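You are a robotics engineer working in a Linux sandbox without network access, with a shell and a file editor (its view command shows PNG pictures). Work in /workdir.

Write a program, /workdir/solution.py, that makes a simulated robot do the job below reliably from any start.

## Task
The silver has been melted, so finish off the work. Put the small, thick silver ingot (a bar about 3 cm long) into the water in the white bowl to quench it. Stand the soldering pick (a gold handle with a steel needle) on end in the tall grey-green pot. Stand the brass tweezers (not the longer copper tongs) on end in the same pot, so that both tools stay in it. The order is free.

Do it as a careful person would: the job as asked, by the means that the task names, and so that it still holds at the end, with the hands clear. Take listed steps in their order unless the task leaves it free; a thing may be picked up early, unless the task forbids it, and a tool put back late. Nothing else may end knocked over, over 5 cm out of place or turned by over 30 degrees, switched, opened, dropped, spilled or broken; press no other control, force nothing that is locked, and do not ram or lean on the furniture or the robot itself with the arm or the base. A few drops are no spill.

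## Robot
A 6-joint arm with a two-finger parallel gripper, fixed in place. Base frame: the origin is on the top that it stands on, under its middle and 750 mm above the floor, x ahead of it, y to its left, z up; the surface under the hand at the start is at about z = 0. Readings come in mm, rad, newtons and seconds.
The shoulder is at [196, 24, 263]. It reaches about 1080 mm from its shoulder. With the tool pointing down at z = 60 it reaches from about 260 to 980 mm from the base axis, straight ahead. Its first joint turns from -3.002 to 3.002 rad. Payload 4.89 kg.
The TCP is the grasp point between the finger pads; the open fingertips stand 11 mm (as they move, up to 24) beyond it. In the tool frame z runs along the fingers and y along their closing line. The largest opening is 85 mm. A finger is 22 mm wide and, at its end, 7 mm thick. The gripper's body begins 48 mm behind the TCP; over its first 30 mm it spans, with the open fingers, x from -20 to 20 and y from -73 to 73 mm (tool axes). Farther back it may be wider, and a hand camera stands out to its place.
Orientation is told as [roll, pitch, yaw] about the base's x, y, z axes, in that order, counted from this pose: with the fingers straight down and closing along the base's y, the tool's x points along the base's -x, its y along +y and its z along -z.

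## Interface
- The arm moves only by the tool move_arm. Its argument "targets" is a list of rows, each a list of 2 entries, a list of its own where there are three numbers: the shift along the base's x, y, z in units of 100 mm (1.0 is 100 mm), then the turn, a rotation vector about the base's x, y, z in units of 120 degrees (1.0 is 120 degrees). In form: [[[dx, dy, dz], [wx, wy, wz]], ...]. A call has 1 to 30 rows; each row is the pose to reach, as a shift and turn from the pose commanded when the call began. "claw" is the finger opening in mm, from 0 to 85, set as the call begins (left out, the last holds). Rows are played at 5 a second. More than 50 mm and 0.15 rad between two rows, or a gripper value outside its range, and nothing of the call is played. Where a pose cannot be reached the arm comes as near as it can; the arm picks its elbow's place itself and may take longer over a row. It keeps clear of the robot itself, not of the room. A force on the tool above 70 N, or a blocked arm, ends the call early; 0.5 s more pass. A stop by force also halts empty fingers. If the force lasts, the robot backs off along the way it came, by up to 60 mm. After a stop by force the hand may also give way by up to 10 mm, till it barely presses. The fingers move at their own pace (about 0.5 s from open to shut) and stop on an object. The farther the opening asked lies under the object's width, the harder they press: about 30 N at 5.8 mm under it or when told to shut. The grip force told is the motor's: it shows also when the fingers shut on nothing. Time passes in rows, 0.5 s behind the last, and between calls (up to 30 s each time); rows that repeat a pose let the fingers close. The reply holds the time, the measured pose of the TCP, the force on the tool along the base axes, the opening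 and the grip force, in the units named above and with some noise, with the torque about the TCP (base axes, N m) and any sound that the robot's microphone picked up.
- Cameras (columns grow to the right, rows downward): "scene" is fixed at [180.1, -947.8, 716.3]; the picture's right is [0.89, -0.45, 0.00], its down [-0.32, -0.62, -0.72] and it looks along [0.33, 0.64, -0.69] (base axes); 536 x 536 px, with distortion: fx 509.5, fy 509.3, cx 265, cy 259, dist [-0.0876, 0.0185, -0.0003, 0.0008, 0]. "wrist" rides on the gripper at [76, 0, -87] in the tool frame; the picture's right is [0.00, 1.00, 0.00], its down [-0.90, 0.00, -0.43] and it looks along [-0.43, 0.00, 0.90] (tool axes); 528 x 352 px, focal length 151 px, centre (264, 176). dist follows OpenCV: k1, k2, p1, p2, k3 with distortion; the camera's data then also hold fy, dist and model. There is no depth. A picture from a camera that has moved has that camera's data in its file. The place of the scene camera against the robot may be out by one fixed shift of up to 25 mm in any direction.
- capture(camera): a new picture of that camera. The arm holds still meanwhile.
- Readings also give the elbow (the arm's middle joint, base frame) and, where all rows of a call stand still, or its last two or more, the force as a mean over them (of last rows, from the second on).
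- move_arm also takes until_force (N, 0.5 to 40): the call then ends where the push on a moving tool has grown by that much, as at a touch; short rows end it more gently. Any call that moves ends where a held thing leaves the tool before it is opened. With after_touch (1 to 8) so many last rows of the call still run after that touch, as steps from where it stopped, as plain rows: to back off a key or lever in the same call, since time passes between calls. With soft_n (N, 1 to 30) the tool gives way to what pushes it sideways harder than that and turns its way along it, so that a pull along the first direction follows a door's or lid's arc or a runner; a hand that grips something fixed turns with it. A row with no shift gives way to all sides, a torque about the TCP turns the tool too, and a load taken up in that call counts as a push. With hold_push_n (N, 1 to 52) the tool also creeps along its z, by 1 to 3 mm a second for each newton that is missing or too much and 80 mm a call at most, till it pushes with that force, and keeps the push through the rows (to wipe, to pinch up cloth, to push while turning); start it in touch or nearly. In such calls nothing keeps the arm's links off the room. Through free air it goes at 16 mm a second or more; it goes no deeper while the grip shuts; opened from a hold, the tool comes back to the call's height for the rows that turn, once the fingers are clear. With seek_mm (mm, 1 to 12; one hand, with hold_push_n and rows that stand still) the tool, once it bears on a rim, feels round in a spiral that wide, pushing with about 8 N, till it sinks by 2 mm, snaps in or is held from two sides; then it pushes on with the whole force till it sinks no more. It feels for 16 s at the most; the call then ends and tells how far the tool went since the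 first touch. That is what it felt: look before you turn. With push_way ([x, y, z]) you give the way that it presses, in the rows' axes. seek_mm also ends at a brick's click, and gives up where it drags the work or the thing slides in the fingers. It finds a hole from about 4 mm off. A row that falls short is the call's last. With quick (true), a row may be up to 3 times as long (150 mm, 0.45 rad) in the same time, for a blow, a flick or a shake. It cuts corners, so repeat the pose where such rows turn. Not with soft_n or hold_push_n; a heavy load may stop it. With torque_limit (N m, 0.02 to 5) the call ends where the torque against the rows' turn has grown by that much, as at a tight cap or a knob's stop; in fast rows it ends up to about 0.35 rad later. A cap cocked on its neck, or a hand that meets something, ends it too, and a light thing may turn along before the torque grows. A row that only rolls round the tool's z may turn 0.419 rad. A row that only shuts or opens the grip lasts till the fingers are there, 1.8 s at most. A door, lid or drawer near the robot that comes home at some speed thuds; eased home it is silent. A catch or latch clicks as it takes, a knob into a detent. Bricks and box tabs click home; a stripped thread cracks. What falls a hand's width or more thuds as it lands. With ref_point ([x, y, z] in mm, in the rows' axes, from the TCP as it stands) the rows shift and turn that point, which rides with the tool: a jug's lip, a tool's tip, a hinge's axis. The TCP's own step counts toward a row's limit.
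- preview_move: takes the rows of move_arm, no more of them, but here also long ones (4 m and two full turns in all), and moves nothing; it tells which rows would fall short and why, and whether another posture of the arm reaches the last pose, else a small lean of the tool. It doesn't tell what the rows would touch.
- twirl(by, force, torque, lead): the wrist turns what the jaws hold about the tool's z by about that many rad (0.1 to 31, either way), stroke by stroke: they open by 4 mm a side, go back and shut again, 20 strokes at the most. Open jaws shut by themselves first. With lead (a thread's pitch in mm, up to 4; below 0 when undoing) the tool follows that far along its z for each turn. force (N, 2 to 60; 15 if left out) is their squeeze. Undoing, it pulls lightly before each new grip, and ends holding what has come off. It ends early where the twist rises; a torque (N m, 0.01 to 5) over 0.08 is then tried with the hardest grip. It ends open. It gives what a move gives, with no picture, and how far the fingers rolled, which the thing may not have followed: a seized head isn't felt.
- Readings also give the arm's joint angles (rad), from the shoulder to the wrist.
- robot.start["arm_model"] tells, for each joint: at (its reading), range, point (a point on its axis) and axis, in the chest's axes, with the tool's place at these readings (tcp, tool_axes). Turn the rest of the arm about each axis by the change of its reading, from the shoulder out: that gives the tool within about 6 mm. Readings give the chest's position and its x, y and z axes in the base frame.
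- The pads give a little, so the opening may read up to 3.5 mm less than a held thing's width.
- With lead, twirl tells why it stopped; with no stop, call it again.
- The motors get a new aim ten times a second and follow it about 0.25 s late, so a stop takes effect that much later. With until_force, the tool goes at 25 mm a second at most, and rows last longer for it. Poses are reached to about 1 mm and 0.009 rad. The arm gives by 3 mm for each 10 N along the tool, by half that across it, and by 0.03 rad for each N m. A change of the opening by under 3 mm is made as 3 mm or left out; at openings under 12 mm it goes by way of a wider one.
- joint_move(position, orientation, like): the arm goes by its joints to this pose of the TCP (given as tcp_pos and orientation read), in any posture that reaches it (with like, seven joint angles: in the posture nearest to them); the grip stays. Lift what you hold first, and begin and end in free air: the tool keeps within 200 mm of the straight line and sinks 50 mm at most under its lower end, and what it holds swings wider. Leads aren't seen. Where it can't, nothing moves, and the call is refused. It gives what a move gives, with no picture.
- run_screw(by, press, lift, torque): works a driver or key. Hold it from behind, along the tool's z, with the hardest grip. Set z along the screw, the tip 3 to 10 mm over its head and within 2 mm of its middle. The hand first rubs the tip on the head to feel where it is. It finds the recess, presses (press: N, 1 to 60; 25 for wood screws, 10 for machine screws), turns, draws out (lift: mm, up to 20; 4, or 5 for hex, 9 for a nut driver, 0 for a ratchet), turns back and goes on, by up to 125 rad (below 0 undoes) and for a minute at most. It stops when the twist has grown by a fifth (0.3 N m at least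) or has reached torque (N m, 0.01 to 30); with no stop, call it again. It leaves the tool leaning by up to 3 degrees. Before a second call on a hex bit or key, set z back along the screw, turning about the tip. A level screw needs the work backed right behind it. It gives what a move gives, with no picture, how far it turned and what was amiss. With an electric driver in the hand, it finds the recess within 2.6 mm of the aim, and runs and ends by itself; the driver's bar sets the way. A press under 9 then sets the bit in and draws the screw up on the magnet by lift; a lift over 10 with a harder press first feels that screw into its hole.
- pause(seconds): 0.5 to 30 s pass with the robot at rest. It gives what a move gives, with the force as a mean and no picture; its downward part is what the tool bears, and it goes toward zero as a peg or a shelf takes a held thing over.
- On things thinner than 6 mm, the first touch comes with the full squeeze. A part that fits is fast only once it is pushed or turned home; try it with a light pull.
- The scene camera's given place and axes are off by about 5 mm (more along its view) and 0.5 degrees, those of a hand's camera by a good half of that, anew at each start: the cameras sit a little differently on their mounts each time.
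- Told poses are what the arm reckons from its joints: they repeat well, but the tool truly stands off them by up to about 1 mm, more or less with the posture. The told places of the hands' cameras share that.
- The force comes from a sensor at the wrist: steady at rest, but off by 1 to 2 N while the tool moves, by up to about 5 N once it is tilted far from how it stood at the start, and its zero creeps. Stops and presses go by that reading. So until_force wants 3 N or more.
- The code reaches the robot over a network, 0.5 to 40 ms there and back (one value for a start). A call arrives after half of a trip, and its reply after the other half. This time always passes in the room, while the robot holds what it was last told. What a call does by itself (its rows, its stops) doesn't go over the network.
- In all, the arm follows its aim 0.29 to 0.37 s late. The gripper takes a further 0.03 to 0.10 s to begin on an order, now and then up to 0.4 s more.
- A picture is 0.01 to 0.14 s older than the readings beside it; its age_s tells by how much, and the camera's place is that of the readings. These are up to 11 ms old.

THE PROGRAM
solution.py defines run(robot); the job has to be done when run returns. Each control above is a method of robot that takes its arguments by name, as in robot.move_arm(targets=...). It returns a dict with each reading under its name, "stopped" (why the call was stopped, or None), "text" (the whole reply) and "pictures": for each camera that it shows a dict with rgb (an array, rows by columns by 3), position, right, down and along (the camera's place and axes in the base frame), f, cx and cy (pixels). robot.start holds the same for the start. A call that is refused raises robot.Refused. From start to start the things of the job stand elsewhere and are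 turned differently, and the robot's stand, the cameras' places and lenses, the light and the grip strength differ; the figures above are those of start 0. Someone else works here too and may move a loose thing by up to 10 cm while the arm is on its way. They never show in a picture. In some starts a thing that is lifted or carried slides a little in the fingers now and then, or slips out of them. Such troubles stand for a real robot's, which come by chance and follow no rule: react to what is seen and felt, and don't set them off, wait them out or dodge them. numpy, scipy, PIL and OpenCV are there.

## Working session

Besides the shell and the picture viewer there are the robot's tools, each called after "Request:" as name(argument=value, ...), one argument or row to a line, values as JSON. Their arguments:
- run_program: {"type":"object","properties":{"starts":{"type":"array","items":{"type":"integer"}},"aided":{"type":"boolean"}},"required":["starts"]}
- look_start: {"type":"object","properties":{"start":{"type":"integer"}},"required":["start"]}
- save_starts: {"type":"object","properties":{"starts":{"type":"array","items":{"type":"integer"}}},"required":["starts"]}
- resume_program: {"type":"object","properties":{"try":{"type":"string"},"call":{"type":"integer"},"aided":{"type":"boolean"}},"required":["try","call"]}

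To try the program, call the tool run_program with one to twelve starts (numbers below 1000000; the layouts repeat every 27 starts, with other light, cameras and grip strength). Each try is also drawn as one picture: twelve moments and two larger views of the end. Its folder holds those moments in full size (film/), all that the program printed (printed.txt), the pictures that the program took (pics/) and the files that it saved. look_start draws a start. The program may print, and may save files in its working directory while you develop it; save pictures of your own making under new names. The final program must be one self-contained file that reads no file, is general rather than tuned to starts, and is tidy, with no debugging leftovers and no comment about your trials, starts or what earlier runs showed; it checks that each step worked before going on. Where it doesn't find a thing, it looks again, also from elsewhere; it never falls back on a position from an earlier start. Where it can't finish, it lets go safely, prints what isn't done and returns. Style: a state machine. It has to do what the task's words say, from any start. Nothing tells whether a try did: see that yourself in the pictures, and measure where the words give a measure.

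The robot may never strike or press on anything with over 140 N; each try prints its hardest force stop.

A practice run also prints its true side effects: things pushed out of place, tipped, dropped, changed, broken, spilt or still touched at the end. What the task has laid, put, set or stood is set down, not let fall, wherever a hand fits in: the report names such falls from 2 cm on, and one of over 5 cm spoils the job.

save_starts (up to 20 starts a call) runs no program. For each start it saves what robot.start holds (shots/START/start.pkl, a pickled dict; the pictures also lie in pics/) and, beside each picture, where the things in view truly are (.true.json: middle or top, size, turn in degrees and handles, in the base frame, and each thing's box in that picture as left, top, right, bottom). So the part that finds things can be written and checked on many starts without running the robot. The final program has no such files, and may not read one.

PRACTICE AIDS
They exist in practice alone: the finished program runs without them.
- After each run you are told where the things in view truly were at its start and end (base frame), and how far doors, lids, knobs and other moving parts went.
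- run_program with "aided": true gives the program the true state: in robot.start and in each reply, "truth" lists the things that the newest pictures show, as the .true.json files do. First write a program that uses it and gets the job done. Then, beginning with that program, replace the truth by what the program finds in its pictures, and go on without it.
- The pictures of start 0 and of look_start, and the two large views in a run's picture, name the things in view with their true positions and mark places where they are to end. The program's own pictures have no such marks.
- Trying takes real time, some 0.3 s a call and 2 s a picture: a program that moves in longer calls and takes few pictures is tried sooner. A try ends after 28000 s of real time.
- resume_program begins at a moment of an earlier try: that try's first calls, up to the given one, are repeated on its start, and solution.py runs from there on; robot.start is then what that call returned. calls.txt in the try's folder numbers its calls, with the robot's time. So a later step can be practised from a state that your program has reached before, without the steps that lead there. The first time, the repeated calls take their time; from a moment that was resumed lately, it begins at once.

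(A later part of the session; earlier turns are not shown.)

```bash
cd /workdir && cat src/c_view.py src/d_find.py
```

```text
# ---------------------------------------------------------------- pictures

@dataclass(frozen=True)
class Grid:
    """A level raster round a middle: its columns run along heading(yaw), its rows to the left of it."""
    middle: np.ndarray
    yaw: float
    length: float
    width: float
    pitch: float

    @property
    def shape(self):
        return 2 * int(self.width / self.pitch / 2) + 1, 2 * int(self.length / self.pitch / 2) + 1

    def place(self, row, column, z=0.0):
        along = (np.asarray(column) - self.shape[1] // 2) * self.pitch
        across = (np.asarray(row) - self.shape[0] // 2) * self.pitch
        cos, sin = math.cos(self.yaw), math.sin(self.yaw)
        x, y = self.middle[0] + along * cos - across * sin, self.middle[1] + along * sin + across * cos
        return np.stack([x, y, np.zeros_like(x) + z], axis=-1)

    def places(self, z=0.0):
        return self.place(*np.indices(self.shape), z)

    def distances(self, place):
        return np.linalg.norm(self.places()[..., :2] - place[:2], axis=-1)

    def index(self, places):
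        """Row and column (not rounded) of places."""
        x, y = places[..., 0] - self.middle[0], places[..., 1] - self.middle[1]
        cos, sin = math.cos(self.yaw), math.sin(self.yaw)
        return ((y * cos - x * sin) / self.pitch + self.shape[0] // 2,
                (x * cos + y * sin) / self.pitch + self.shape[1] // 2)

    def read(self, image, places, outside=np.nan):
        """The values of an image on this grid at places."""
        return ndimage.map_coordinates(image, self.index(places), order=0, cval=outside)


class View:
    """One picture with its camera. What the hand covers of a wrist picture is masked out."""

    def __init__(self, picture, opening=None):
        self.rgb = np.asarray(picture["rgb"], np.float32)
        self.eye = np.array(picture["position"], float)
        self.axes = np.array([picture["right"], picture["down"], picture["along"]], float).T
        self.focal = np.array([picture["f"], picture.get("fy", picture["f"])], float)
        self.centre = np.array([picture["cx"], picture["cy"]], float)
        self.dist = picture.get("dist")
        self.clear = np.ones(self.rgb.shape[:2], np.uint8)
        if opening is not None:
            self.mask_hand(opening)

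    def mask_hand(self, opening):
        axes = np.array([[0.0, -0.903, -0.43], [1.0, 0.0, 0.0], [0.0, -0.43, 0.903]])
        for part in hand_parts(opening):
            for near, far in zip(part, part[1:]):
                corners = np.array([(x, y, z) for x0, x1, y0, y1, z in (near, far)
                                    for x in (x0, x1) for y in (y0, y1)])
                seen = (corners - CAMERA) @ axes
                pixels = self.centre + self.focal * seen[:, :2] / np.maximum(seen[:, 2:], 5.0)
                cv2.fillConvexPoly(self.clear, cv2.convexHull(pixels.round().astype(np.int32)), 0)
        self.clear = cv2.erode(self.clear, np.ones((7, 7), np.uint8))

    def mask_bar(self, points):
        """Masks out a bar that runs through these places."""
        for point, pixel in zip(points, self.pixels(points)):
            radius = 3 + 10 * self.focal[0] / np.linalg.norm(point - self.eye)
            cv2.circle(self.clear, pixel.round().astype(int).tolist(), round(radius), 0, -1)

    def remounted(self, error):
        """This view with the camera shifted and turned by error (six numbers, in its own axes)."""
        view = copy.copy(self)
        view.eye, view.axes = self.eye + self.axes @ error[:3], self.axes @ rotation(error[3:])
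        return view

    def pixels(self, places):
        seen = (np.asarray(places, float) - self.eye) @ self.axes
        ahead = seen[..., 2:] > 0.2 * np.linalg.norm(seen, axis=-1, keepdims=True)
        flat = seen[..., :2] / np.where(ahead, seen[..., 2:], 1.0)
        if self.dist is not None:
            k1, k2, p1, p2, k3 = self.dist
            x, y = flat[..., 0], flat[..., 1]
            r = np.minimum(x * x + y * y, 1.0)
            gain = 1 + r * (k1 + r * (k2 + r * k3))
            flat = np.stack([x * gain + 2 * p1 * x * y + p2 * (r + 2 * x * x),
                             y * gain + 2 * p2 * x * y + p1 * (r + 2 * y * y)], axis=-1)
        return np.where(ahead, self.centre + self.focal * flat, -10.0).astype(np.float32)

    def sample(self, places):
        """The colours at a two-dimensional array of places, and which of them the picture shows."""
        pixels = self.pixels(places)
        colours = cv2.remap(self.rgb, pixels, None, cv2.INTER_CUBIC, borderMode=cv2.BORDER_REPLICATE)
        return np.clip(colours, 0, 255), cv2.remap(self.clear, pixels, None, cv2.INTER_NEAREST) > 0

    def slide(self, places, z):
        """Where the lines of sight through places cross the height z."""
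        rays = np.asarray(places, float) - self.eye
        return self.eye + rays * ((z - self.eye[2]) / rays[..., 2])[..., None]


def pair_heights(first, second, grid):
    """Heights of what first sees in the direction of each table cell; the views differ by a level shift."""
    shift = second.eye - first.eye
    baseline, eye = math.hypot(shift[0], shift[1]), first.eye[2]
    rows = Grid(first.eye, math.atan2(shift[1], shift[0]), grid.length + 300, grid.width, grid.pitch)
    (left, left_seen), (right, right_seen) = (view.sample(rows.places()) for view in (first, second))
    least = -int(0.8 * baseline / rows.pitch)
    count = 16 * math.ceil((2.0 * baseline / rows.pitch - least) / 16)
    matcher = cv2.StereoSGBM_create(least, count, 5, P1=600, P2=2400, disp12MaxDiff=1, preFilterCap=31,
                                    uniquenessRatio=8, speckleWindowSize=30, speckleRange=1,
                                    mode=cv2.STEREO_SGBM_MODE_HH)
    disparity = matcher.compute(*((255 * (image / 255) ** 0.6).astype(np.uint8) for image in (left, right))) / 16
    row, column = np.indices(disparity.shape)
    column = np.clip(np.round(column - disparity).astype(int), 0, disparity.shape[1] - 1)
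    good = (disparity >= least) & left_seen & right_seen[row, column]
    parallax = np.where(good, disparity * rows.pitch, np.nan)
    return rows.read(eye * parallax / (baseline + parallax), grid.places())


class Scan:
    """Three views from the corners of a level L, and the heights that both pairs agree on."""

    def __init__(self, views):
        self.views = views
        self.grid = Grid(views[0].eye, 0.0, 900.0, 900.0, 2.0)
        first, second = (pair_heights(views[0], other, self.grid) for other in views[1:])
        mean = (first + second) / 2
        self.heights = np.where((np.abs(first - second) < 12) | (np.maximum(first, second) < -40), mean, np.nan)

    def heights_towards(self, places):
        """The height of what the first view shows in the direction of places; NaN if not measured."""
        return self.grid.read(self.heights, self.views[0].slide(places, 0.0))

    def points(self):
        known = np.isfinite(self.heights)
        return self.views[0].slide(self.grid.places()[known], np.maximum(self.heights[known], -30.0))


def table_matches(first, second):
    """Pairs of places at which two scans show the same mark on the table."""
    grid = Grid((first.views[0].eye + second.views[0].eye) / 2, 0.0, 700.0, 700.0, 1.5)
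    places, usable, images = grid.places(), True, []
    for scan in (first, second):
        light = traits(scan.views[:1], grid, 0.0)["light"]
        flat = np.isfinite(light) & ~(np.abs(scan.heights_towards(places)) > 15)
        usable = usable & ndimage.binary_erosion(flat, iterations=12)
        light = cv2.GaussianBlur(np.nan_to_num(light, nan=4.5).astype(np.float32), None, 1.0)
        images.append(np.tanh(12 * (light - cv2.GaussianBlur(light, None, 4.0))))
    usable[:28], usable[-28:], usable[:, :28], usable[:, -28:] = False, False, False, False
    corners = cv2.goodFeaturesToTrack(images[0], 250, 0.005, 10, mask=usable.astype(np.uint8), blockSize=9)
    pairs = []
    for column, row in [] if corners is None else corners[:, 0].astype(int):
        patch = images[0][row - 10:row + 11, column - 10:column + 11]
        match = cv2.matchTemplate(images[1][row - 28:row + 29, column - 28:column + 29], patch, cv2.TM_CCOEFF_NORMED)
        if match.max() > 0.7:
            match = cv2.resize(match, None, fx=5, fy=5, interpolation=cv2.INTER_CUBIC)
            shift = (np.array(np.unravel_index(match.argmax(), match.shape)) - 92) / 5
            pairs.append((grid.place(row, column), grid.place(row + shift[0], column + shift[1])))
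    return np.array(pairs).reshape(-1, 2, 3)


def mounting_error(links):
    """The wrist camera's shift and turn on its mount that best reconcile (view, view, matches) links."""
    spread = np.array([3.0, 3.0, 5.0, 0.006, 0.006, 0.006])

    def on_table(view, places, error):
        true = view.remounted(error)
        return true.slide(true.eye + (places - view.eye) @ view.axes @ true.axes.T, 0.0)[:, :2]

    def misfit(scaled):
        error = scaled * spread
        gaps = [(on_table(first, pairs[:, 0], error) - on_table(second, pairs[:, 1], error))
                * first.eye[2] / first.remounted(error).eye[2] for first, second, pairs in links]
        return np.r_[np.concatenate(gaps).ravel(), scaled]

    scaled = np.zeros(6)
    for tolerance in (5.0, 1.0):
        scaled = optimize.least_squares(misfit, scaled, bounds=(-4, 4), loss="cauchy", f_scale=tolerance).x
    return scaled * spread


# ---------------------------------------------------------------- finding things

@dataclass(frozen=True)
class Sighting:
    """A thing's middle, at the height at which it was matched, and how well it matched (0 to 1)."""
    place: np.ndarray
    yaw: float
    score: float
    look: tuple = None


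def traits(views, grid, z):
    """Maps of colour traits on the level z, as the mean of the views; NaN where none of them sees."""
    places, total, count = grid.places(z), 0.0, 0.0
    for view in views:
        colours, seen = view.sample(places)
        red, green, blue = np.moveaxis(np.log(colours + 10.0), -1, 0)
        light, gold = (red + green + blue) / 3, (red + green) / 2 - blue
        streaks = sum(weight * np.abs(trait - cv2.GaussianBlur(trait, None, 2.5 / grid.pitch))
                      for trait, weight in ((light, 1.0), (gold, 1.5)))
        total = total + np.array([light, gold, green - red, streaks]) * seen
        count = count + seen.astype(np.float32)
    light, gold, green, streaks = np.where(count > 0, total / np.maximum(count, 1), np.nan)
    return {"light": light, "gold": gold, "green": green, "streaks": np.sqrt(streaks),
            "lustre": gold + 0.25 * light, "silver": 0.3 * light - 0.8 * gold + 0.5 * green}


def standing_out(trait, grid):
    """A trait less its median over the surroundings; 0 where it isn't seen."""
    seen = np.isfinite(trait)
    if not seen.any():
        return np.zeros(trait.shape, np.float32)
    filled = trait[tuple(ndimage.distance_transform_edt(~seen, return_distances=False, return_indices=True))]
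    filled = filled - np.median(filled)
    levels = np.clip(np.round(128 + 100 * filled), 0, 255).astype(np.uint8)
    background = (cv2.medianBlur(levels, 2 * int(20 / grid.pitch) + 1) - 128.0) / 100
    return ((filled - background) * seen).astype(np.float32)


def peaks(scores, grid, radius):
    """Rows and columns of the highest local maxima within a radius of the grid's middle."""
    scores = scores * (grid.distances(grid.middle) <= radius)
    rows, columns = np.nonzero((scores == ndimage.maximum_filter(scores, int(28 / grid.pitch) + 1)) & (scores > 0.3))
    return [(rows[i], columns[i]) for i in np.argsort(-scores[rows, columns])[:40]]


@dataclass(frozen=True)
class Stroke:
    """A trait's pattern on a bar, as stations (along, inner, outer, strength): between the inner
    and the outer distance from the bar's axis, the trait stands out by that strength."""
    trait: str
    weight: float
    margin: float
    stations: tuple

    @functools.cache
    def pattern(self, pitch):
        """The pattern as an image of mean 0, and the columns from the bar's middle to the image's."""
        along, inner, outer, strength = np.array(self.stations, float).T
        offset = round(along[[0, -1]].mean() / pitch)
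        window = Grid(spot((offset * pitch, 0)), 0.0, np.ptp(along) + 2 * self.margin, 25.0, pitch)
        u, v = window.places()[..., 0], np.abs(window.places()[..., 1])
        inside = np.minimum(np.interp(u, along, outer) - v, v - np.interp(u, along, inner))
        image = np.interp(u, along, strength, 0, 0) * np.clip(0.5 + inside / pitch, 0, 1)
        image = cv2.GaussianBlur(image.astype(np.float32), None, 1.2 / pitch)
        return image - image.mean(), offset

    def scores(self, maps, grid):
        """How well the pattern fits, for a bar along the columns with its middle at each cell."""
        pattern, offset = self.pattern(grid.pitch)
        limit, size = 1.6 * max(abs(station[3]) for station in self.stations), pattern.shape[::-1]
        image = np.roll(np.clip(maps[self.trait], -limit, limit), -offset, axis=1)
        match = cv2.filter2D(image, -1, pattern / pattern.size)
        energy = cv2.blur(image * image, size) - cv2.blur(image, size) ** 2
        gain = np.clip(match / pattern.var(), 0.6, 1.5)
        return 2 * gain * match / (energy + gain * gain * pattern.var())


@dataclass(frozen=True)
class Bar:
    """A thing to be picked up. Its yaw points to the pick's needle or the tweezers' tips."""
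    name: str
    length: float
    levels: tuple           # heights at which to search, the likeliest first
    looks: tuple            # one tuple of strokes for each way that it can lie
    tints: tuple            # (trait, least, most): how far it stands out from its ground
    least_score: float
    sure_score: float
    widths: tuple           # (least, most) that the shut fingers read on it

    @property
    def step(self):
        return rad(6 if self.length > 100 else 15)

    def outline(self, sighting):
        along, across = heading(sighting.yaw) * self.length, heading(sighting.yaw + rad(90)) * 12
        return np.array([sighting.place + u * along + v * across
                         for u in np.linspace(-0.35, 0.25, 7) for v in (-1, 0, 1)])

    def overlap(self, one, other):
        offset = one.place - other.place
        return (abs(offset @ heading(other.yaw + rad(90))) < 12 and abs(offset @ heading(other.yaw)) < 0.6 * self.length
                and (self.length < 100 or abs(math.sin(one.yaw - other.yaw)) < 0.35))

    def fits(self, views, grid, z, looks, turns, keep=True):
        """For each cell: the best score of the looks when turned against the grid, its turn and its look."""
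        maps = traits(views, grid, z)
        for trait, _, most in self.tints:
            keep = keep & ~ndimage.binary_dilation(standing_out(maps[trait], grid) > most + 0.12,
                                                   iterations=round(2.0 / grid.pitch))
        maps = {name: standing_out(maps[name], grid) * keep for name in {stroke.trait for stroke in sum(looks, ())}}
        size, middle = grid.shape[::-1], (grid.shape[1] // 2, grid.shape[0] // 2)
        best = np.zeros((3,) + grid.shape, np.float32)
        for turn in turns:
            warp = cv2.getRotationMatrix2D(middle, math.degrees(turn), 1.0)
            turned = {name: cv2.warpAffine(image, warp, size) for name, image in maps.items()}
            for number, look in enumerate(looks):
                scores = sum(stroke.weight * stroke.scores(turned, grid) for stroke in look)
                scores = cv2.warpAffine(scores, warp, size, flags=cv2.INTER_LINEAR | cv2.WARP_INVERSE_MAP)
                better = scores > best[0]
                best[0][better], best[1][better], best[2][better] = scores[better], turn, number
        return best

    def candidates(self, views, middle, radius, z, scan=None):
        size = 2 * radius + self.length + 30
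        grid = Grid(middle, 0.0, size, size, 2.0)
        keep = True if scan is None else ~(np.abs(scan.heights_towards(grid.places(z)) - z) > 35)
        looks = [(replace(look[0], weight=1.0),) for look in self.looks]
        scores, turns, _ = self.fits(views, grid, z, looks, np.arange(0, 2 * math.pi, self.step), keep)
        return [Sighting(grid.place(*cell, z), turns[cell], scores[cell]) for cell in peaks(scores, grid, radius)]

    def refine(self, views, rough):
        """The best fit near a rough sighting, with the bar either way round."""
        slack, z = 0.3 * self.length, rough.place[2]
        grid = Grid(rough.place, rough.yaw, self.length + 2 * slack + 40, 60.0, 0.7)
        turns = np.linspace(-0.7, 0.7, 13) * self.step
        scores, turns, looks = self.fits(views, grid, z, self.looks, np.r_[turns, turns + math.pi])
        across, along = np.abs(np.indices(grid.shape) - np.array(grid.shape)[:, None, None] // 2) * grid.pitch
        cell = np.unravel_index(np.argmax(scores * (across <= 10) * (along <= slack)), grid.shape)
        found = Sighting(grid.place(*cell, z), wrap(rough.yaw + turns[cell]), 0.0, self.looks[int(looks[cell])])
        return replace(found, score=scores[cell] * self.likelihood(views, found))

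    def likelihood(self, views, sighting):
        """0 for the wrong tint; less than 1 for a doubtful outline."""
        grid = Grid(sighting.place - 0.15 * self.length * heading(sighting.yaw), sighting.yaw,
                    0.65 * self.length, 60.0, 1.0)
        maps = traits(views, grid, sighting.place[2])
        for trait, least, most in self.tints:
            ridge = ndimage.uniform_filter(standing_out(maps[trait], grid), (3, 5))[25:36].max(axis=0)
            if not ridge.any() or not least <= np.median(ridge[ridge != 0]) <= most:
                return 0.0
        doubt = self.outline_doubt(views, sighting, maps)
        return 1.0 - 0.25 * np.clip(doubt, 0, 1)

    def outline_doubt(self, views, sighting, maps):
        """A block stands out from its ground on all four sides."""
        grid = Grid(sighting.place, sighting.yaw, 50.0, 50.0, 1.0)
        silver = np.nan_to_num(traits(views, grid, sighting.place[2])["silver"])
        half_length, edges = round(sighting.look[0].stations[-1][0]), []
        for turn in range(4):
            reach, half = (half_length, 5) if turn % 2 else (7, half_length - 2)
            side = np.rot90(silver, turn)[25:, 25 - half:26 + half]
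            edges.append(max(np.percentile(side[at - 3:at - 1].mean(axis=0) - side[at + 2:at + 4].mean(axis=0), 25)
                             for at in range(reach - 2, reach + 3)))
        return 1.0 - min(edges) / 0.16


@dataclass(frozen=True)
class Tool(Bar):
    """A bar that is to stand in the pot, with its heavier or its pointed end down."""
    foot_side: int          # 1 if the end that its yaw points to goes down, else -1
    reaches: tuple          # distances from the foot at which it can be held to stand it up
    shaft: float            # length of its gold part
    glow: float             # how much more golden than its background that part looks

    def outline_doubt(self, views, sighting, maps):
        """A tool has like ground on its two sides, which the edge of something hasn't."""
        steps = (maps["light"][10:18] - maps["light"][43:51]).ravel()
        step = abs(np.median(steps[np.isfinite(steps)])) if np.isfinite(steps).any() else 0.0
        return (step - 0.3) / 0.4


@dataclass(frozen=True)
class Vessel:
    """A round vessel, known by its rim. Each cue (trait, radius, other radius, scale) says that all
    the way round the trait is stronger at the one radius than at the other."""
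    name: str
    radius: float
    height: float
    floor: float
    cues: tuple
    least_score: float
    sure_score: float

    @property
    def levels(self):
        return (self.height,)

    def outline(self, sighting):
        return sighting.place + circle(self.radius - 2, 24)

    def overlap(self, one, other):
        return apart(one.place, other.place) < self.radius

    def scores(self, views, middle, radius, pitch):
        size = 2 * (radius + self.radius + 15)
        grid = Grid(middle, 0.0, size, size, pitch)
        maps = {name: cv2.GaussianBlur(trait, None, 1.0 / pitch)
                for name, trait in traits(views, grid, self.height).items()}
        total, seen = 0.0, 0.0
        for turn in range(0, 360, 10):
            way = heading(rad(turn))[1::-1] / pitch
            for trait, one, other, scale in self.cues:
                first, second = (np.roll(maps[trait], np.round(-way * r).astype(int), (0, 1)) for r in (one, other))
                total = total + np.nan_to_num((first - second) / (np.abs(first - second) + scale))
                seen = seen + np.isfinite(first - second)
        return grid, total / np.maximum(seen, 0.7 * 36 * len(self.cues))

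    def candidates(self, views, middle, radius, z, scan=None):
        grid, scores = self.scores(views, middle, radius, 2.0)
        return [Sighting(grid.place(*cell, z), 0.0, scores[cell]) for cell in peaks(scores, grid, radius)]

    def refine(self, views, rough):
        grid, scores = self.scores(views, rough.place, 8.0, 0.5)
        cells = peaks(scores, grid, 8.0)
        return Sighting(grid.place(*cells[0], self.height), 0.0, scores[cells[0]]) if cells else replace(rough, score=0.0)


def sightings(thing, views, middle, radius, z, scan=None):
    """Fits of a thing round a place, the best first. A scan's heights weed out look-alikes."""
    roughs = []
    for rough in thing.candidates(views, middle, radius, z, scan):
        if scan is not None:
            rough = on_its_top(rough, scan) if thing is INGOT else at_its_level(thing, rough, scan)
        if rough and len(roughs) < 6 and not any(thing.overlap(rough, other) for other in roughs):
            roughs.append(rough)
    return sorted((thing.refine(views, rough) for rough in roughs), key=lambda sighting: -sighting.score)


def at_its_level(thing, rough, scan):
    """The sighting, if most of what was measured there stands as high as the thing should."""
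    misses = np.abs(scan.heights_towards(thing.outline(rough)) - rough.place[2])
    return rough if np.sum(misses < 17) > max(5, 3 * np.sum(misses >= 17)) else None


def on_its_top(rough, scan):
    """A small thing's sighting moved to the measured height of its top; None if it is no bump."""
    ring = np.array([heading(rough.yaw) * math.cos(turn) * 27 + heading(rough.yaw + rad(90)) * math.sin(turn) * 20
                     for turn in np.arange(24) * rad(15)])
    top, around = (scan.heights_towards(rough.place + np.vstack([ring * scale for scale in scales]))
                   for scales in ((0.1, 0.3), (1.0, 1.5)))
    top, around = top[np.isfinite(top)], around[np.isfinite(around)]
    if min(len(top), len(around)) < 12 or np.median(top) - np.median(around) < 3.5:
        return None
    return replace(rough, place=scan.views[0].slide(rough.place, max(np.median(top), 12.0)))


ON_EDGE = (Stroke("gold", 0.6, 12, ((-67, -1, 1.5, 0.13), (-25, -1, 2.5, 0.17), (0, 1, 4.5, 0.23),
                                    (25, 2, 6, 0.13), (67, 3.5, 6, 0.05))),
           Stroke("streaks", 0.4, 12, ((-67, -1, 2.5, 0.25), (0, -1, 6, 0.28), (67, 2, 7, 0.18))))
LYING_FLAT = (Stroke("gold", 0.6, 12, ((-67, -1, 4.5, 0.26), (5, -1, 6, 0.28), (35, -1, 4, 0.2), (67, -1, 1, 0.1))),
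              Stroke("streaks", 0.4, 12, ((-67, 1, 7, 0.22), (5, 2, 8, 0.2), (35, 0, 6, 0.15), (67, -1, 2.5, 0.15))))
HANDLE_AND_NEEDLE = (Stroke("gold", 0.85, 15, ((-83, -1, 4, 0.6), (35, -1, 4, 0.7), (42, -1, 3, 0.2))),
                     Stroke("streaks", 0.1, 0, ((49, -1, 2, 0.12), (81, -1, 2, 0.12))),
                     Stroke("light", 0.05, 0, ((-83, -1, 4, -0.6), (-10, -1, 4, -0.4), (0, -1, 4, 0.0),
                                               (42, -1, 4, 0.1))))
LYING_BLOCK = (Stroke("silver", 1.0, 6, ((-15, -1, 7, 0.3), (15, -1, 7, 0.3))),)
STANDING_BLOCK = (Stroke("silver", 0.85, 8, ((-7, -1, 6.5, 0.3), (7, -1, 6.5, 0.3))),)

INGOT = Bar("silver ingot", length=30.0, levels=(22.0, 70.0), looks=(LYING_BLOCK, STANDING_BLOCK),
            tints=(("green", -0.05, 0.3), ("light", 0.0, 9.0)), least_score=0.62, sure_score=0.8, widths=(9.0, 17.0))
TWEEZERS = Tool("brass tweezers", length=134.0, levels=(5.0, 35.0, 75.0), looks=(ON_EDGE, LYING_FLAT),
                tints=(("lustre", -0.03, 0.25),), least_score=0.48, sure_score=0.66, widths=(0.8, 12.0),
                foot_side=1, reaches=(114.0, 106.0, 121.0), shaft=128.0, glow=0.25)
PICK = Tool("soldering pick", length=166.0, levels=(4.0, 35.0, 75.0), looks=(HANDLE_AND_NEEDLE,),
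            tints=(("lustre", 0.23, 9.0),), least_score=0.55, sure_score=0.7, widths=(5.0, 9.5),
            foot_side=-1, reaches=(105.0, 99.0, 110.0), shaft=116.0, glow=0.9)
POT = Vessel("grey-green pot", radius=29.0, height=85.0, floor=4.0, least_score=0.5, sure_score=0.6,
             cues=(("light", 27, 21, 0.3), ("green", 17, 36, 0.08), ("green", 26, 34, 0.05)))
BOWL = Vessel("white bowl", radius=52.0, height=46.0, floor=5.0, least_score=0.42, sure_score=0.55,
              cues=(("light", 49, 55, 0.15), ("light", 48, 35, 0.2), ("green", 44, 58, 0.04)))


def lies_in_water(views, bowl):
    """Whether the ingot's two long edges show on the bowl's smooth floor."""
    for turn in range(0, 180, 10):
        grid = Grid(bowl.place, rad(turn), 100.0, 100.0, 1.0)
        light = ndimage.correlate1d(traits(views, grid, 16.0)["light"], np.full(23, 1 / 23), axis=1)
        at = {offset: np.roll(light, offset, axis=0) for offset in (-13, -9, -5, 5, 9, 13)}
        edges = np.minimum(*(at[5 * s] - at[9 * s] - np.maximum(at[9 * s] - at[13 * s], 0) for s in (-1, 1)))
        if np.any(edges[grid.distances(bowl.place) < 22] > 0.08):
            return True
    return False


def stands_in_pot(views, pot, tool):
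    """Where, from the pot's middle, a tool that stands on its floor leans on the rim; None if no such band shows."""
    feet = spot(pot.place, POT.floor) + np.vstack([circle(r, n) for r, n in ((0, 1), (8, 8), (15, 14), (21, 20))])
    rims = pot.place + circle(21, 48)
    feet, rims = np.repeat(feet, len(rims), axis=0), np.tile(rims, (len(feet), 1))
    ways = (rims - feet) / np.linalg.norm(rims - feet, axis=1, keepdims=True)
    lines = feet[:, None] + ways[:, None] * np.linspace(tool.shaft - 60, tool.shaft, 16)[:, None]
    total, count = 0.0, 0
    for view in views:
        aside = np.cross(ways[:, None], lines - view.eye)
        aside *= 8 / np.linalg.norm(aside, axis=-1, keepdims=True)
        colours, seen = zip(*(view.sample(lines + side * aside) for side in (0, 1, -1)))
        red, green, blue = np.moveaxis(np.log(np.array(colours) + 10.0), -1, 0)
        middle, left, right = red - blue
        ridge = middle - (left + right) / 2 - 0.3 * np.abs(left - right)
        in_mouth = np.linalg.norm(view.slide(lines, POT.height) - pot.place, axis=-1) < 24
        seen = np.all(seen, axis=0) & (in_mouth | (lines[..., 2] > POT.height))
        total = total + np.sum(np.clip(ridge / tool.glow, -1, 1) * seen, axis=1)
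        count = count + seen.sum(axis=1)
    scores = total / np.maximum(count, 10 * len(views))
    return rims[np.argmax(scores)] - pot.place if scores.max() > 0.52 else None
```

```bash
cd /workdir && cat src/e_plan.py src/f_scout.py
```

```text
# ---------------------------------------------------------------- the room, and ways through it

AMPLE = 30.0        # a clearance beyond which more doesn't count
UNSEEN = 160.0      # how high the things on a bench are taken to be where no scan has shown it
LEAN = rad(12)      # how far a tool leans when it is let go in the pot


class Room:
    """What stands on the table: measured heights (NaN where there are none), and for each cell
    a ceiling above which it has been seen to be free."""

    def __init__(self):
        self.grid = Grid(np.zeros(3), 0.0, 3000.0, 3000.0, 4.0)
        self.heights = np.full(self.grid.shape, np.nan)
        self.ceilings = np.full(self.grid.shape, UNSEEN)

    def add(self, scan):
        """Forgets what the scan sees through, and takes in what it measured."""
        near = self.grid.distances(scan.grid.middle) < 380
        cells, heights, ceilings = np.nonzero(near), self.heights[near], self.ceilings[near]
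        behind = scan.heights_towards(self.grid.place(*cells, np.nan_to_num(heights) - 4))
        heights[(heights > 10) & (behind < heights - 4 - np.clip(0.4 * heights, 4, 15))] = np.nan
        for z in range(0, int(UNSEEN), 20):
            free = scan.heights_towards(self.grid.place(*cells, z)) < z - 10
            ceilings[free] = np.minimum(ceilings[free], z)
        self.heights[near], self.ceilings[near] = heights, ceilings
        points = scan.points()
        points = points[self.grid.read(near, points, outside=False)]
        np.fmax.at(self.heights, tuple(np.round(self.grid.index(points)).astype(int)), points[:, 2])

    def solids(self, middle, radius, floor, vessels):
        """Points that fill whatever may stand higher than floor round a place.
        Each of the vessels, given as (place, radius, height), gets its true shape."""
        unknown = ndimage.grey_opening(np.where(np.isnan(self.heights), self.ceilings, 0.0), 5)
        heights = np.fmax(self.heights, unknown)
        for place, size, height in vessels:
            radii = self.grid.distances(place)
            heights[radii < size + 10] = 0.0
            heights[radii < size] = height
        rows, columns = np.nonzero((heights > floor) & (self.grid.distances(middle) < radius))
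        tops = self.grid.place(rows, columns, heights[rows, columns])
        return np.vstack([tops[tops[:, 2] - depth > floor - 10] - UP * depth for depth in range(0, 240, 6)])

    def least_arm_heights(self):
        """How high the middles of the arm's links, 120 mm thick, have to stay over each cell."""
        return ndimage.maximum_filter(np.nan_to_num(self.heights, nan=UNSEEN / 2), 29) + 60.0

    def free_spots(self, near):
        """Places with bare table all round, the roomiest and nearest first."""
        bare = ndimage.median_filter(np.abs(self.heights) < 10, 3)
        room = ndimage.distance_transform_edt(bare) * self.grid.pitch
        merit = np.minimum(room, 110.0) - 0.15 * self.grid.distances(near)
        rows, columns = np.nonzero((room > 50) & (merit == ndimage.maximum_filter(merit, 7)))
        return [self.grid.place(rows[i], columns[i]) for i in np.argsort(-merit[rows, columns])[:6]]


class Obstacles:
    def __init__(self, points):
        self.tree = KDTree(points, balanced_tree=False)

    def clearance(self, poses, body):
        """The least distance of a body (points in the tool frame) from anything, over the poses."""
        points = np.vstack([pose.to_base(body) for pose in poses])
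        return min(AMPLE, self.tree.query(points, distance_upper_bound=AMPLE)[0].min())


def crowding(clearance):
    """The cost of coming so near to something."""
    return (max(0.0, 22.0 - clearance) / 10.0) ** 2


@dataclass(frozen=True)
class Grasp:
    """A way to take a bar: where along it, the hand's yaw against it, and how the hand leans."""
    along: float
    turn: float
    pitch: float
    opening: float
    cost: float
    crosswise: bool = False     # the ingot is taken by its ends
    to_shift: bool = False      # the tool can't be stood up from this hold, only laid elsewhere

    def pose(self, sighting, z):
        """The pose with the lowest corner of the fingertips at the height z."""
        tip = fingertip(self.opening)
        pad = np.array([-11.0 * np.clip(self.pitch / rad(25), -1, 1), 0.0, tip])
        pose = Pose.putting(pad, sighting.place + self.along * heading(sighting.yaw),
                            sighting.yaw + self.turn, self.pitch)
        return pose.shifted(UP * (z - pose.to_base([(-11, 0, tip), (11, 0, tip)])[:, 2].min()))

    def resembles(self, other):
        return isinstance(other, Grasp) and (self.along, self.turn) == (other.along, other.turn)


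def grasps(thing):
    if thing is INGOT:
        return [Grasp(0.0, rad(turn), rad(pitch), 42.0 if turn % 180 else 24.0,
                      1.5 * bool(turn % 180) + 0.7 * bool(pitch), crosswise=bool(turn % 180))
                for turn in (0, 90, 180, 270) for pitch in (0, 15, -15)]
    turn = math.pi if thing.foot_side > 0 else 0.0
    leaning = [Grasp(thing.foot_side * (thing.length / 2 - reach), turn, rad(pitch), 20.0,
                     abs(pitch - 35) / 30 + 0.4 * bool(number))
               for number, reach in enumerate(thing.reaches) for pitch in (35, 25, 45, 18)]
    upright = [Grasp(along, rad(turn), rad(pitch), 20.0, 3.0 + abs(along + 20) / 60 + abs(pitch) / 60, to_shift=True)
               for along in (-60, -40, -20, 0, 20) for turn in (0, 180) for pitch in (0, 20, 40)]
    return leaning + upright


def axis_points(bar, sighting):
    """Points along a lying bar; a tool's foot comes first."""
    side = bar.foot_side if isinstance(bar, Tool) else 1
    return sighting.place + np.linspace(0.5, -0.5, 31)[:, None] * side * bar.length * heading(sighting.yaw)


def leaning_points(tool, pot, rim):
    """Points that a tool may take up which leans on the pot's rim, wherever its foot has slid."""
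    feet = spot(pot.place, POT.floor) - np.linspace(0.0, 1.1, 5)[:, None] * rim
    ways = pot.place + rim - feet
    ways /= np.linalg.norm(ways, axis=1, keepdims=True)
    return np.linspace(feet, feet + tool.length * ways, 40).reshape(-1, 3)


@dataclass(frozen=True)
class Hold:
    """A thing in the fingers: how wide it reads, and points along its underside in the tool frame."""
    thing: Bar
    grasp: Grasp
    width: float
    points: np.ndarray

    @property
    def foot(self):
        """The point that is to touch down."""
        return self.points.mean(axis=0) if self.thing is INGOT else self.points[0]

    @property
    def slope(self):
        """The hand's pitch at which a tool lies level."""
        run = self.points[0] - self.points[-1]
        return math.atan2(run[2], run[0])


@dataclass(frozen=True)
class Placing:
    """A way to set the held thing into its vessel: the hand's bearing, and the foot's offset from the middle."""
    yaw: float
    pitch: float
    offset: np.ndarray
    cost: float

    def pose(self, hold, vessel, z):
        """The pose with the thing's foot at the height z."""
        return Pose.putting(hold.foot, spot(vessel.place + self.offset, z), self.yaw, self.pitch)

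    def resembles(self, other):
        return isinstance(other, Placing) and apart(self.offset, other.offset) < 10


def placings(hold, yaw, shared):
    """Ways into the vessel, off its middle if that is shared with another thing.
    Those that turn the hand least from yaw are the cheapest."""
    turns = [rad(turn) for turn in range(-180, 180, 15)]
    if hold.thing is INGOT:
        return [Placing(yaw + turn, rad(pitch), -0.7 * pitch * heading(yaw + turn), 0.2 * abs(turn) + bool(pitch))
                for turn in turns for pitch in (0, 12, -12)]
    offsets = [(-7, 13), (-7, -13), (-15, 0), (-12, 9), (-12, -9)] if shared else [(-7, 0), (-7, 11), (-7, -11)]
    return [Placing(yaw + turn, hold.slope - rad(90) + LEAN, rotation(UP * (yaw + turn)) @ spot(offset),
                    0.2 * abs(turn) + 0.02 * abs(offset[1]))
            for turn in turns for offset in offsets]


@dataclass(frozen=True)
class Berth:
    """A way to lay the held thing on the table."""
    sighting: Sighting
    cost: float

    def resembles(self, other):
        return isinstance(other, Berth) and apart(self.sighting.place, other.sighting.place) < 30


# ---------------------------------------------------------------- getting about and looking

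TRAVEL_HEIGHT = 215.0       # of the TCP
CLOSE_SCAN = 285.0          # heights of the camera
WIDE_SCAN = 360.0
MOST_SCANS = 20             # in one search


class Scout:
    """Takes the hand through the room, looks for things, and remembers where they are."""

    def __init__(self, robot):
        self.robot, self.arm, self.room = robot, Arm(robot), Room()
        self.mounting = np.zeros(6)
        self.middle = None
        self.survey_scans = []
        self.seen = {}          # thing: its last sighting, with the score 0 once it is lost
        self.standing = {}      # tool in the pot: where it leans on the rim, from the pot's middle
        self.misses = []        # (thing, place) where the fingers shut on something else or on nothing
        self.hold = None

    def knows(self, thing):
        return thing in self.seen and self.seen[thing].score > 0

    def obstacles(self, middle, radius=400.0, floor=20.0, without=None):
        """Everything round a place but one thing, and but what is lower than floor."""
        vessels = [(self.seen[vessel].place, vessel.radius, vessel.height * (vessel is not without))
                   for vessel in (BOWL, POT) if self.knows(vessel)]
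        if without is INGOT:
            vessels.append((self.seen[INGOT].place, 0.4 * INGOT.length, 0.0))
        points = [self.room.solids(middle, radius, floor, vessels)]
        points += [leaning_points(tool, self.seen[POT], rim) for tool, rim in self.standing.items()]
        points += [axis_points(tool, self.seen[tool]) for tool in (TWEEZERS, PICK)
                   if tool is not without and self.knows(tool)]
        return Obstacles(np.vstack(points))

    def body(self, opening):
        """The hand, with what it holds."""
        points = hand_points(round(opening))
        return points if self.hold is None else np.vstack([points, self.hold.points])

    def reaches(self, poses, margin=0.05):
        return all(self.arm.chain.solve(pose, margin) is not None for pose in poses)

    def travel(self, goal, opening=None, low=False):
        """Goes up, across at a height that clears everything, and down. The fingers are set on the way."""
        start = self.arm.pose
        obstacles = self.obstacles((start.place + goal.place) / 2, apart(start.place, goal.place) / 2 + 320)
        body = self.body(max(self.arm.opening, opening or 0.0))
        first = 85.0 if low else max(TRAVEL_HEIGHT, start.place[2])
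        for height in [*np.arange(first, 450, 15), *np.arange(first - 15, 84, -15)]:
            rise, over = (pose.at_height(max(height, pose.place[2])) for pose in (start, goal))
            way = rise.way_to(over, 20.0)
            if obstacles.clearance(way, body) >= (12 if low else 22) and self.reaches(way):
                break
        else:
            raise Setback("there is no clear way")
        if rise.place[2] > start.place[2] + 2:
            self.arm.move(rise)
        self.arm.move(over, **({} if opening is None else {"claw": opening}))
        if opening is not None and abs(self.arm.opening - opening) > 4:
            self.arm.grip(opening)
        if over.place[2] > goal.place[2] + 2:
            self.arm.move(goal)

    def look(self):
        picture = self.robot.capture(camera="wrist")["pictures"]["wrist"]
        view = View(picture, self.arm.opening).remounted(self.mounting)
        if self.hold:
            view.mask_bar(self.arm.pose.to_base(self.hold.points))
        return view

    def three_views(self, place, height, yaw):
        """Pictures for a scan, with the camera as near above a place as the arm can bring it."""
        obstacles, body = self.obstacles(place, 600.0), self.body(85.0 if self.hold is None else self.hold.width)
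        easier = spot(place) * (600.0 / apart(place, (0, 0)) - 1)
        turns = (0.0, 0.6, -0.6, 1.2, -1.2, 2.0, -2.0, 3.0)
        for pull, lift, turn in itertools.product(np.linspace(0, 1, 11), (0, 35, 70), turns):
            eye = spot(place + pull * easier, height + lift)
            first = self.arm.chain.reachable(Pose.putting(CAMERA, eye, yaw + turn, rad(8)))
            if first is None:
                continue
            others = [first.shifted(45 * heading(first.yaw + rad(way))) for way in (90, 180)]
            if self.reaches(others, 0.2) and obstacles.clearance([first] + others, body) >= 14:
                break
        else:
            raise Setback("there is no place to look from")
        self.travel(first, 85.0 if self.hold is None else None)
        views = [self.look()]
        for pose in others:
            self.arm.move(pose, step=25.0)
            views.append(self.look())
        return views

    def scan(self, place, height=CLOSE_SCAN, turn=0.0):
        scan = Scan(self.three_views(place, height, self.arm.pose.yaw + turn))
        self.room.add(scan)
        return scan

    def first_lead(self):
        """Roughly where the work lies, as the scene camera shows it."""
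        view = View(self.robot.start["pictures"]["scene"])
        aim = view.slide(view.eye + view.axes[:, 2], 0.0)
        found = [(thing, sightings(thing, [view], aim, 500.0, thing.levels[0])[:1]) for thing in (POT, BOWL, PICK)]
        places = [best.place for thing, fits in found for best in fits if best.score >= thing.least_score]
        return spot(np.median(places + [aim] * (len(places) < 2), axis=0))

    def survey(self):
        """Scans the work from three sides. Marks on the table tell how the camera sits on its mount."""
        self.middle = self.first_lead()
        facing = self.arm.chain.bearing(self.middle)
        scans = [Scan(self.three_views(self.middle - 100 * heading(facing - turn), WIDE_SCAN, facing + turn))
                 for turn in (rad(120), 0.0, rad(-120))]
        self.mounting = mounting_error([(one.views[0], other.views[0], table_matches(one, other))
                                        for one, other in itertools.combinations(scans, 2)])
        self.survey_scans = [Scan([view.remounted(self.mounting) for view in scan.views]) for scan in scans]
        for scan in self.survey_scans:
            self.room.add(scan)
        found = [max(self.survey_leads(thing), key=lambda fit: fit.score, default=None) for thing in (POT, BOWL, PICK)]
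        self.middle = spot(np.mean([fit.place for fit in found if fit] or [self.middle], axis=0))

    def sight(self, thing, scan, middle, radius, levels=1):
        """What could be the thing in a scan, the best first."""
        found = [fit for z in thing.levels[:levels] for fit in sightings(thing, scan.views, middle, radius, z, scan)
                 if fit.score >= thing.least_score - 0.08]
        if isinstance(thing, Tool):
            other = PICK if thing is TWEEZERS else TWEEZERS
            found = [fit for fit in found if other.refine(scan.views, fit).score <= fit.score]
        return sorted(found, key=lambda fit: -fit.score)

    def survey_leads(self, thing):
        """What could be the thing in the scans of the survey."""
        leads = []
        for scan in self.survey_scans:
            if not any(lead.score >= thing.sure_score for lead in leads):
                leads += self.sight(thing, scan, scan.grid.middle, 300.0)
        return leads

    def find(self, thing, anew=False):
        """Looks for a thing from straight above: where it was last seen, wherever a scan shows its like,
        and in widening rings, for as long as a place promises more than what has been found.
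        Returns whether it was found."""
        middle = self.seen[thing].place if thing in self.seen else self.middle
        stations = middle + np.vstack([circle(0, 1), circle(140, 5), circle(320, 9), circle(500, 12)])
        leads = [] if thing in self.seen else self.survey_leads(thing)
        examined, found = [], []

        def merit(fit):
            misses = sum(other is thing and apart(at, fit.place) < 15 for other, at in self.misses)
            return fit.score - 0.0004 * apart(fit.place, middle) - 0.06 * misses

        def visits(place):
            return sum(apart(place, other) < 50 for other in examined)

        for count in range(MOST_SCANS):
            hopes = [(merit(lead) + 0.06 - 0.15 * visits(lead.place), lead.place) for lead in leads]
            hopes += [(merit(Sighting(place, 0.0, thing.sure_score)) - 0.02 - 0.3 * visits(place), place)
                      for place in stations]
            hope, place = max(hopes, key=lambda pair: pair[0])
            if any(merit(fit) >= min(hope, thing.sure_score - 0.05) for fit in found):
                break
            scan = self.scan(place, turn=rad(70) if visits(place) or (anew and count == 0) else 0.0)
            examined.append(place)
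            found += [fit for fit in self.sight(thing, scan, place, 60.0, 3) if fit.score >= thing.least_score]
            if not any(merit(fit) >= thing.sure_score - 0.05 for fit in found):
                leads += self.sight(thing, scan, scan.grid.middle, 260.0, 3 if count else 1)
        self.seen[thing] = max(found, key=merit, default=Sighting(middle, 0.0, 0.0))
        return bool(found)

    def confirm(self, thing):
        """Takes a last look from close by. Returns whether the thing is still where it was seen."""
        old = self.seen[thing]
        new = thing.refine([self.look()], old)
        turn = wrap(new.yaw - old.yaw)
        if thing is INGOT:
            turn = wrap(2 * turn) / 2
        if new.score < thing.least_score - 0.12 or abs(turn) > rad(30):
            return False
        self.seen[thing] = replace(new, yaw=old.yaw + turn)
        return True
```

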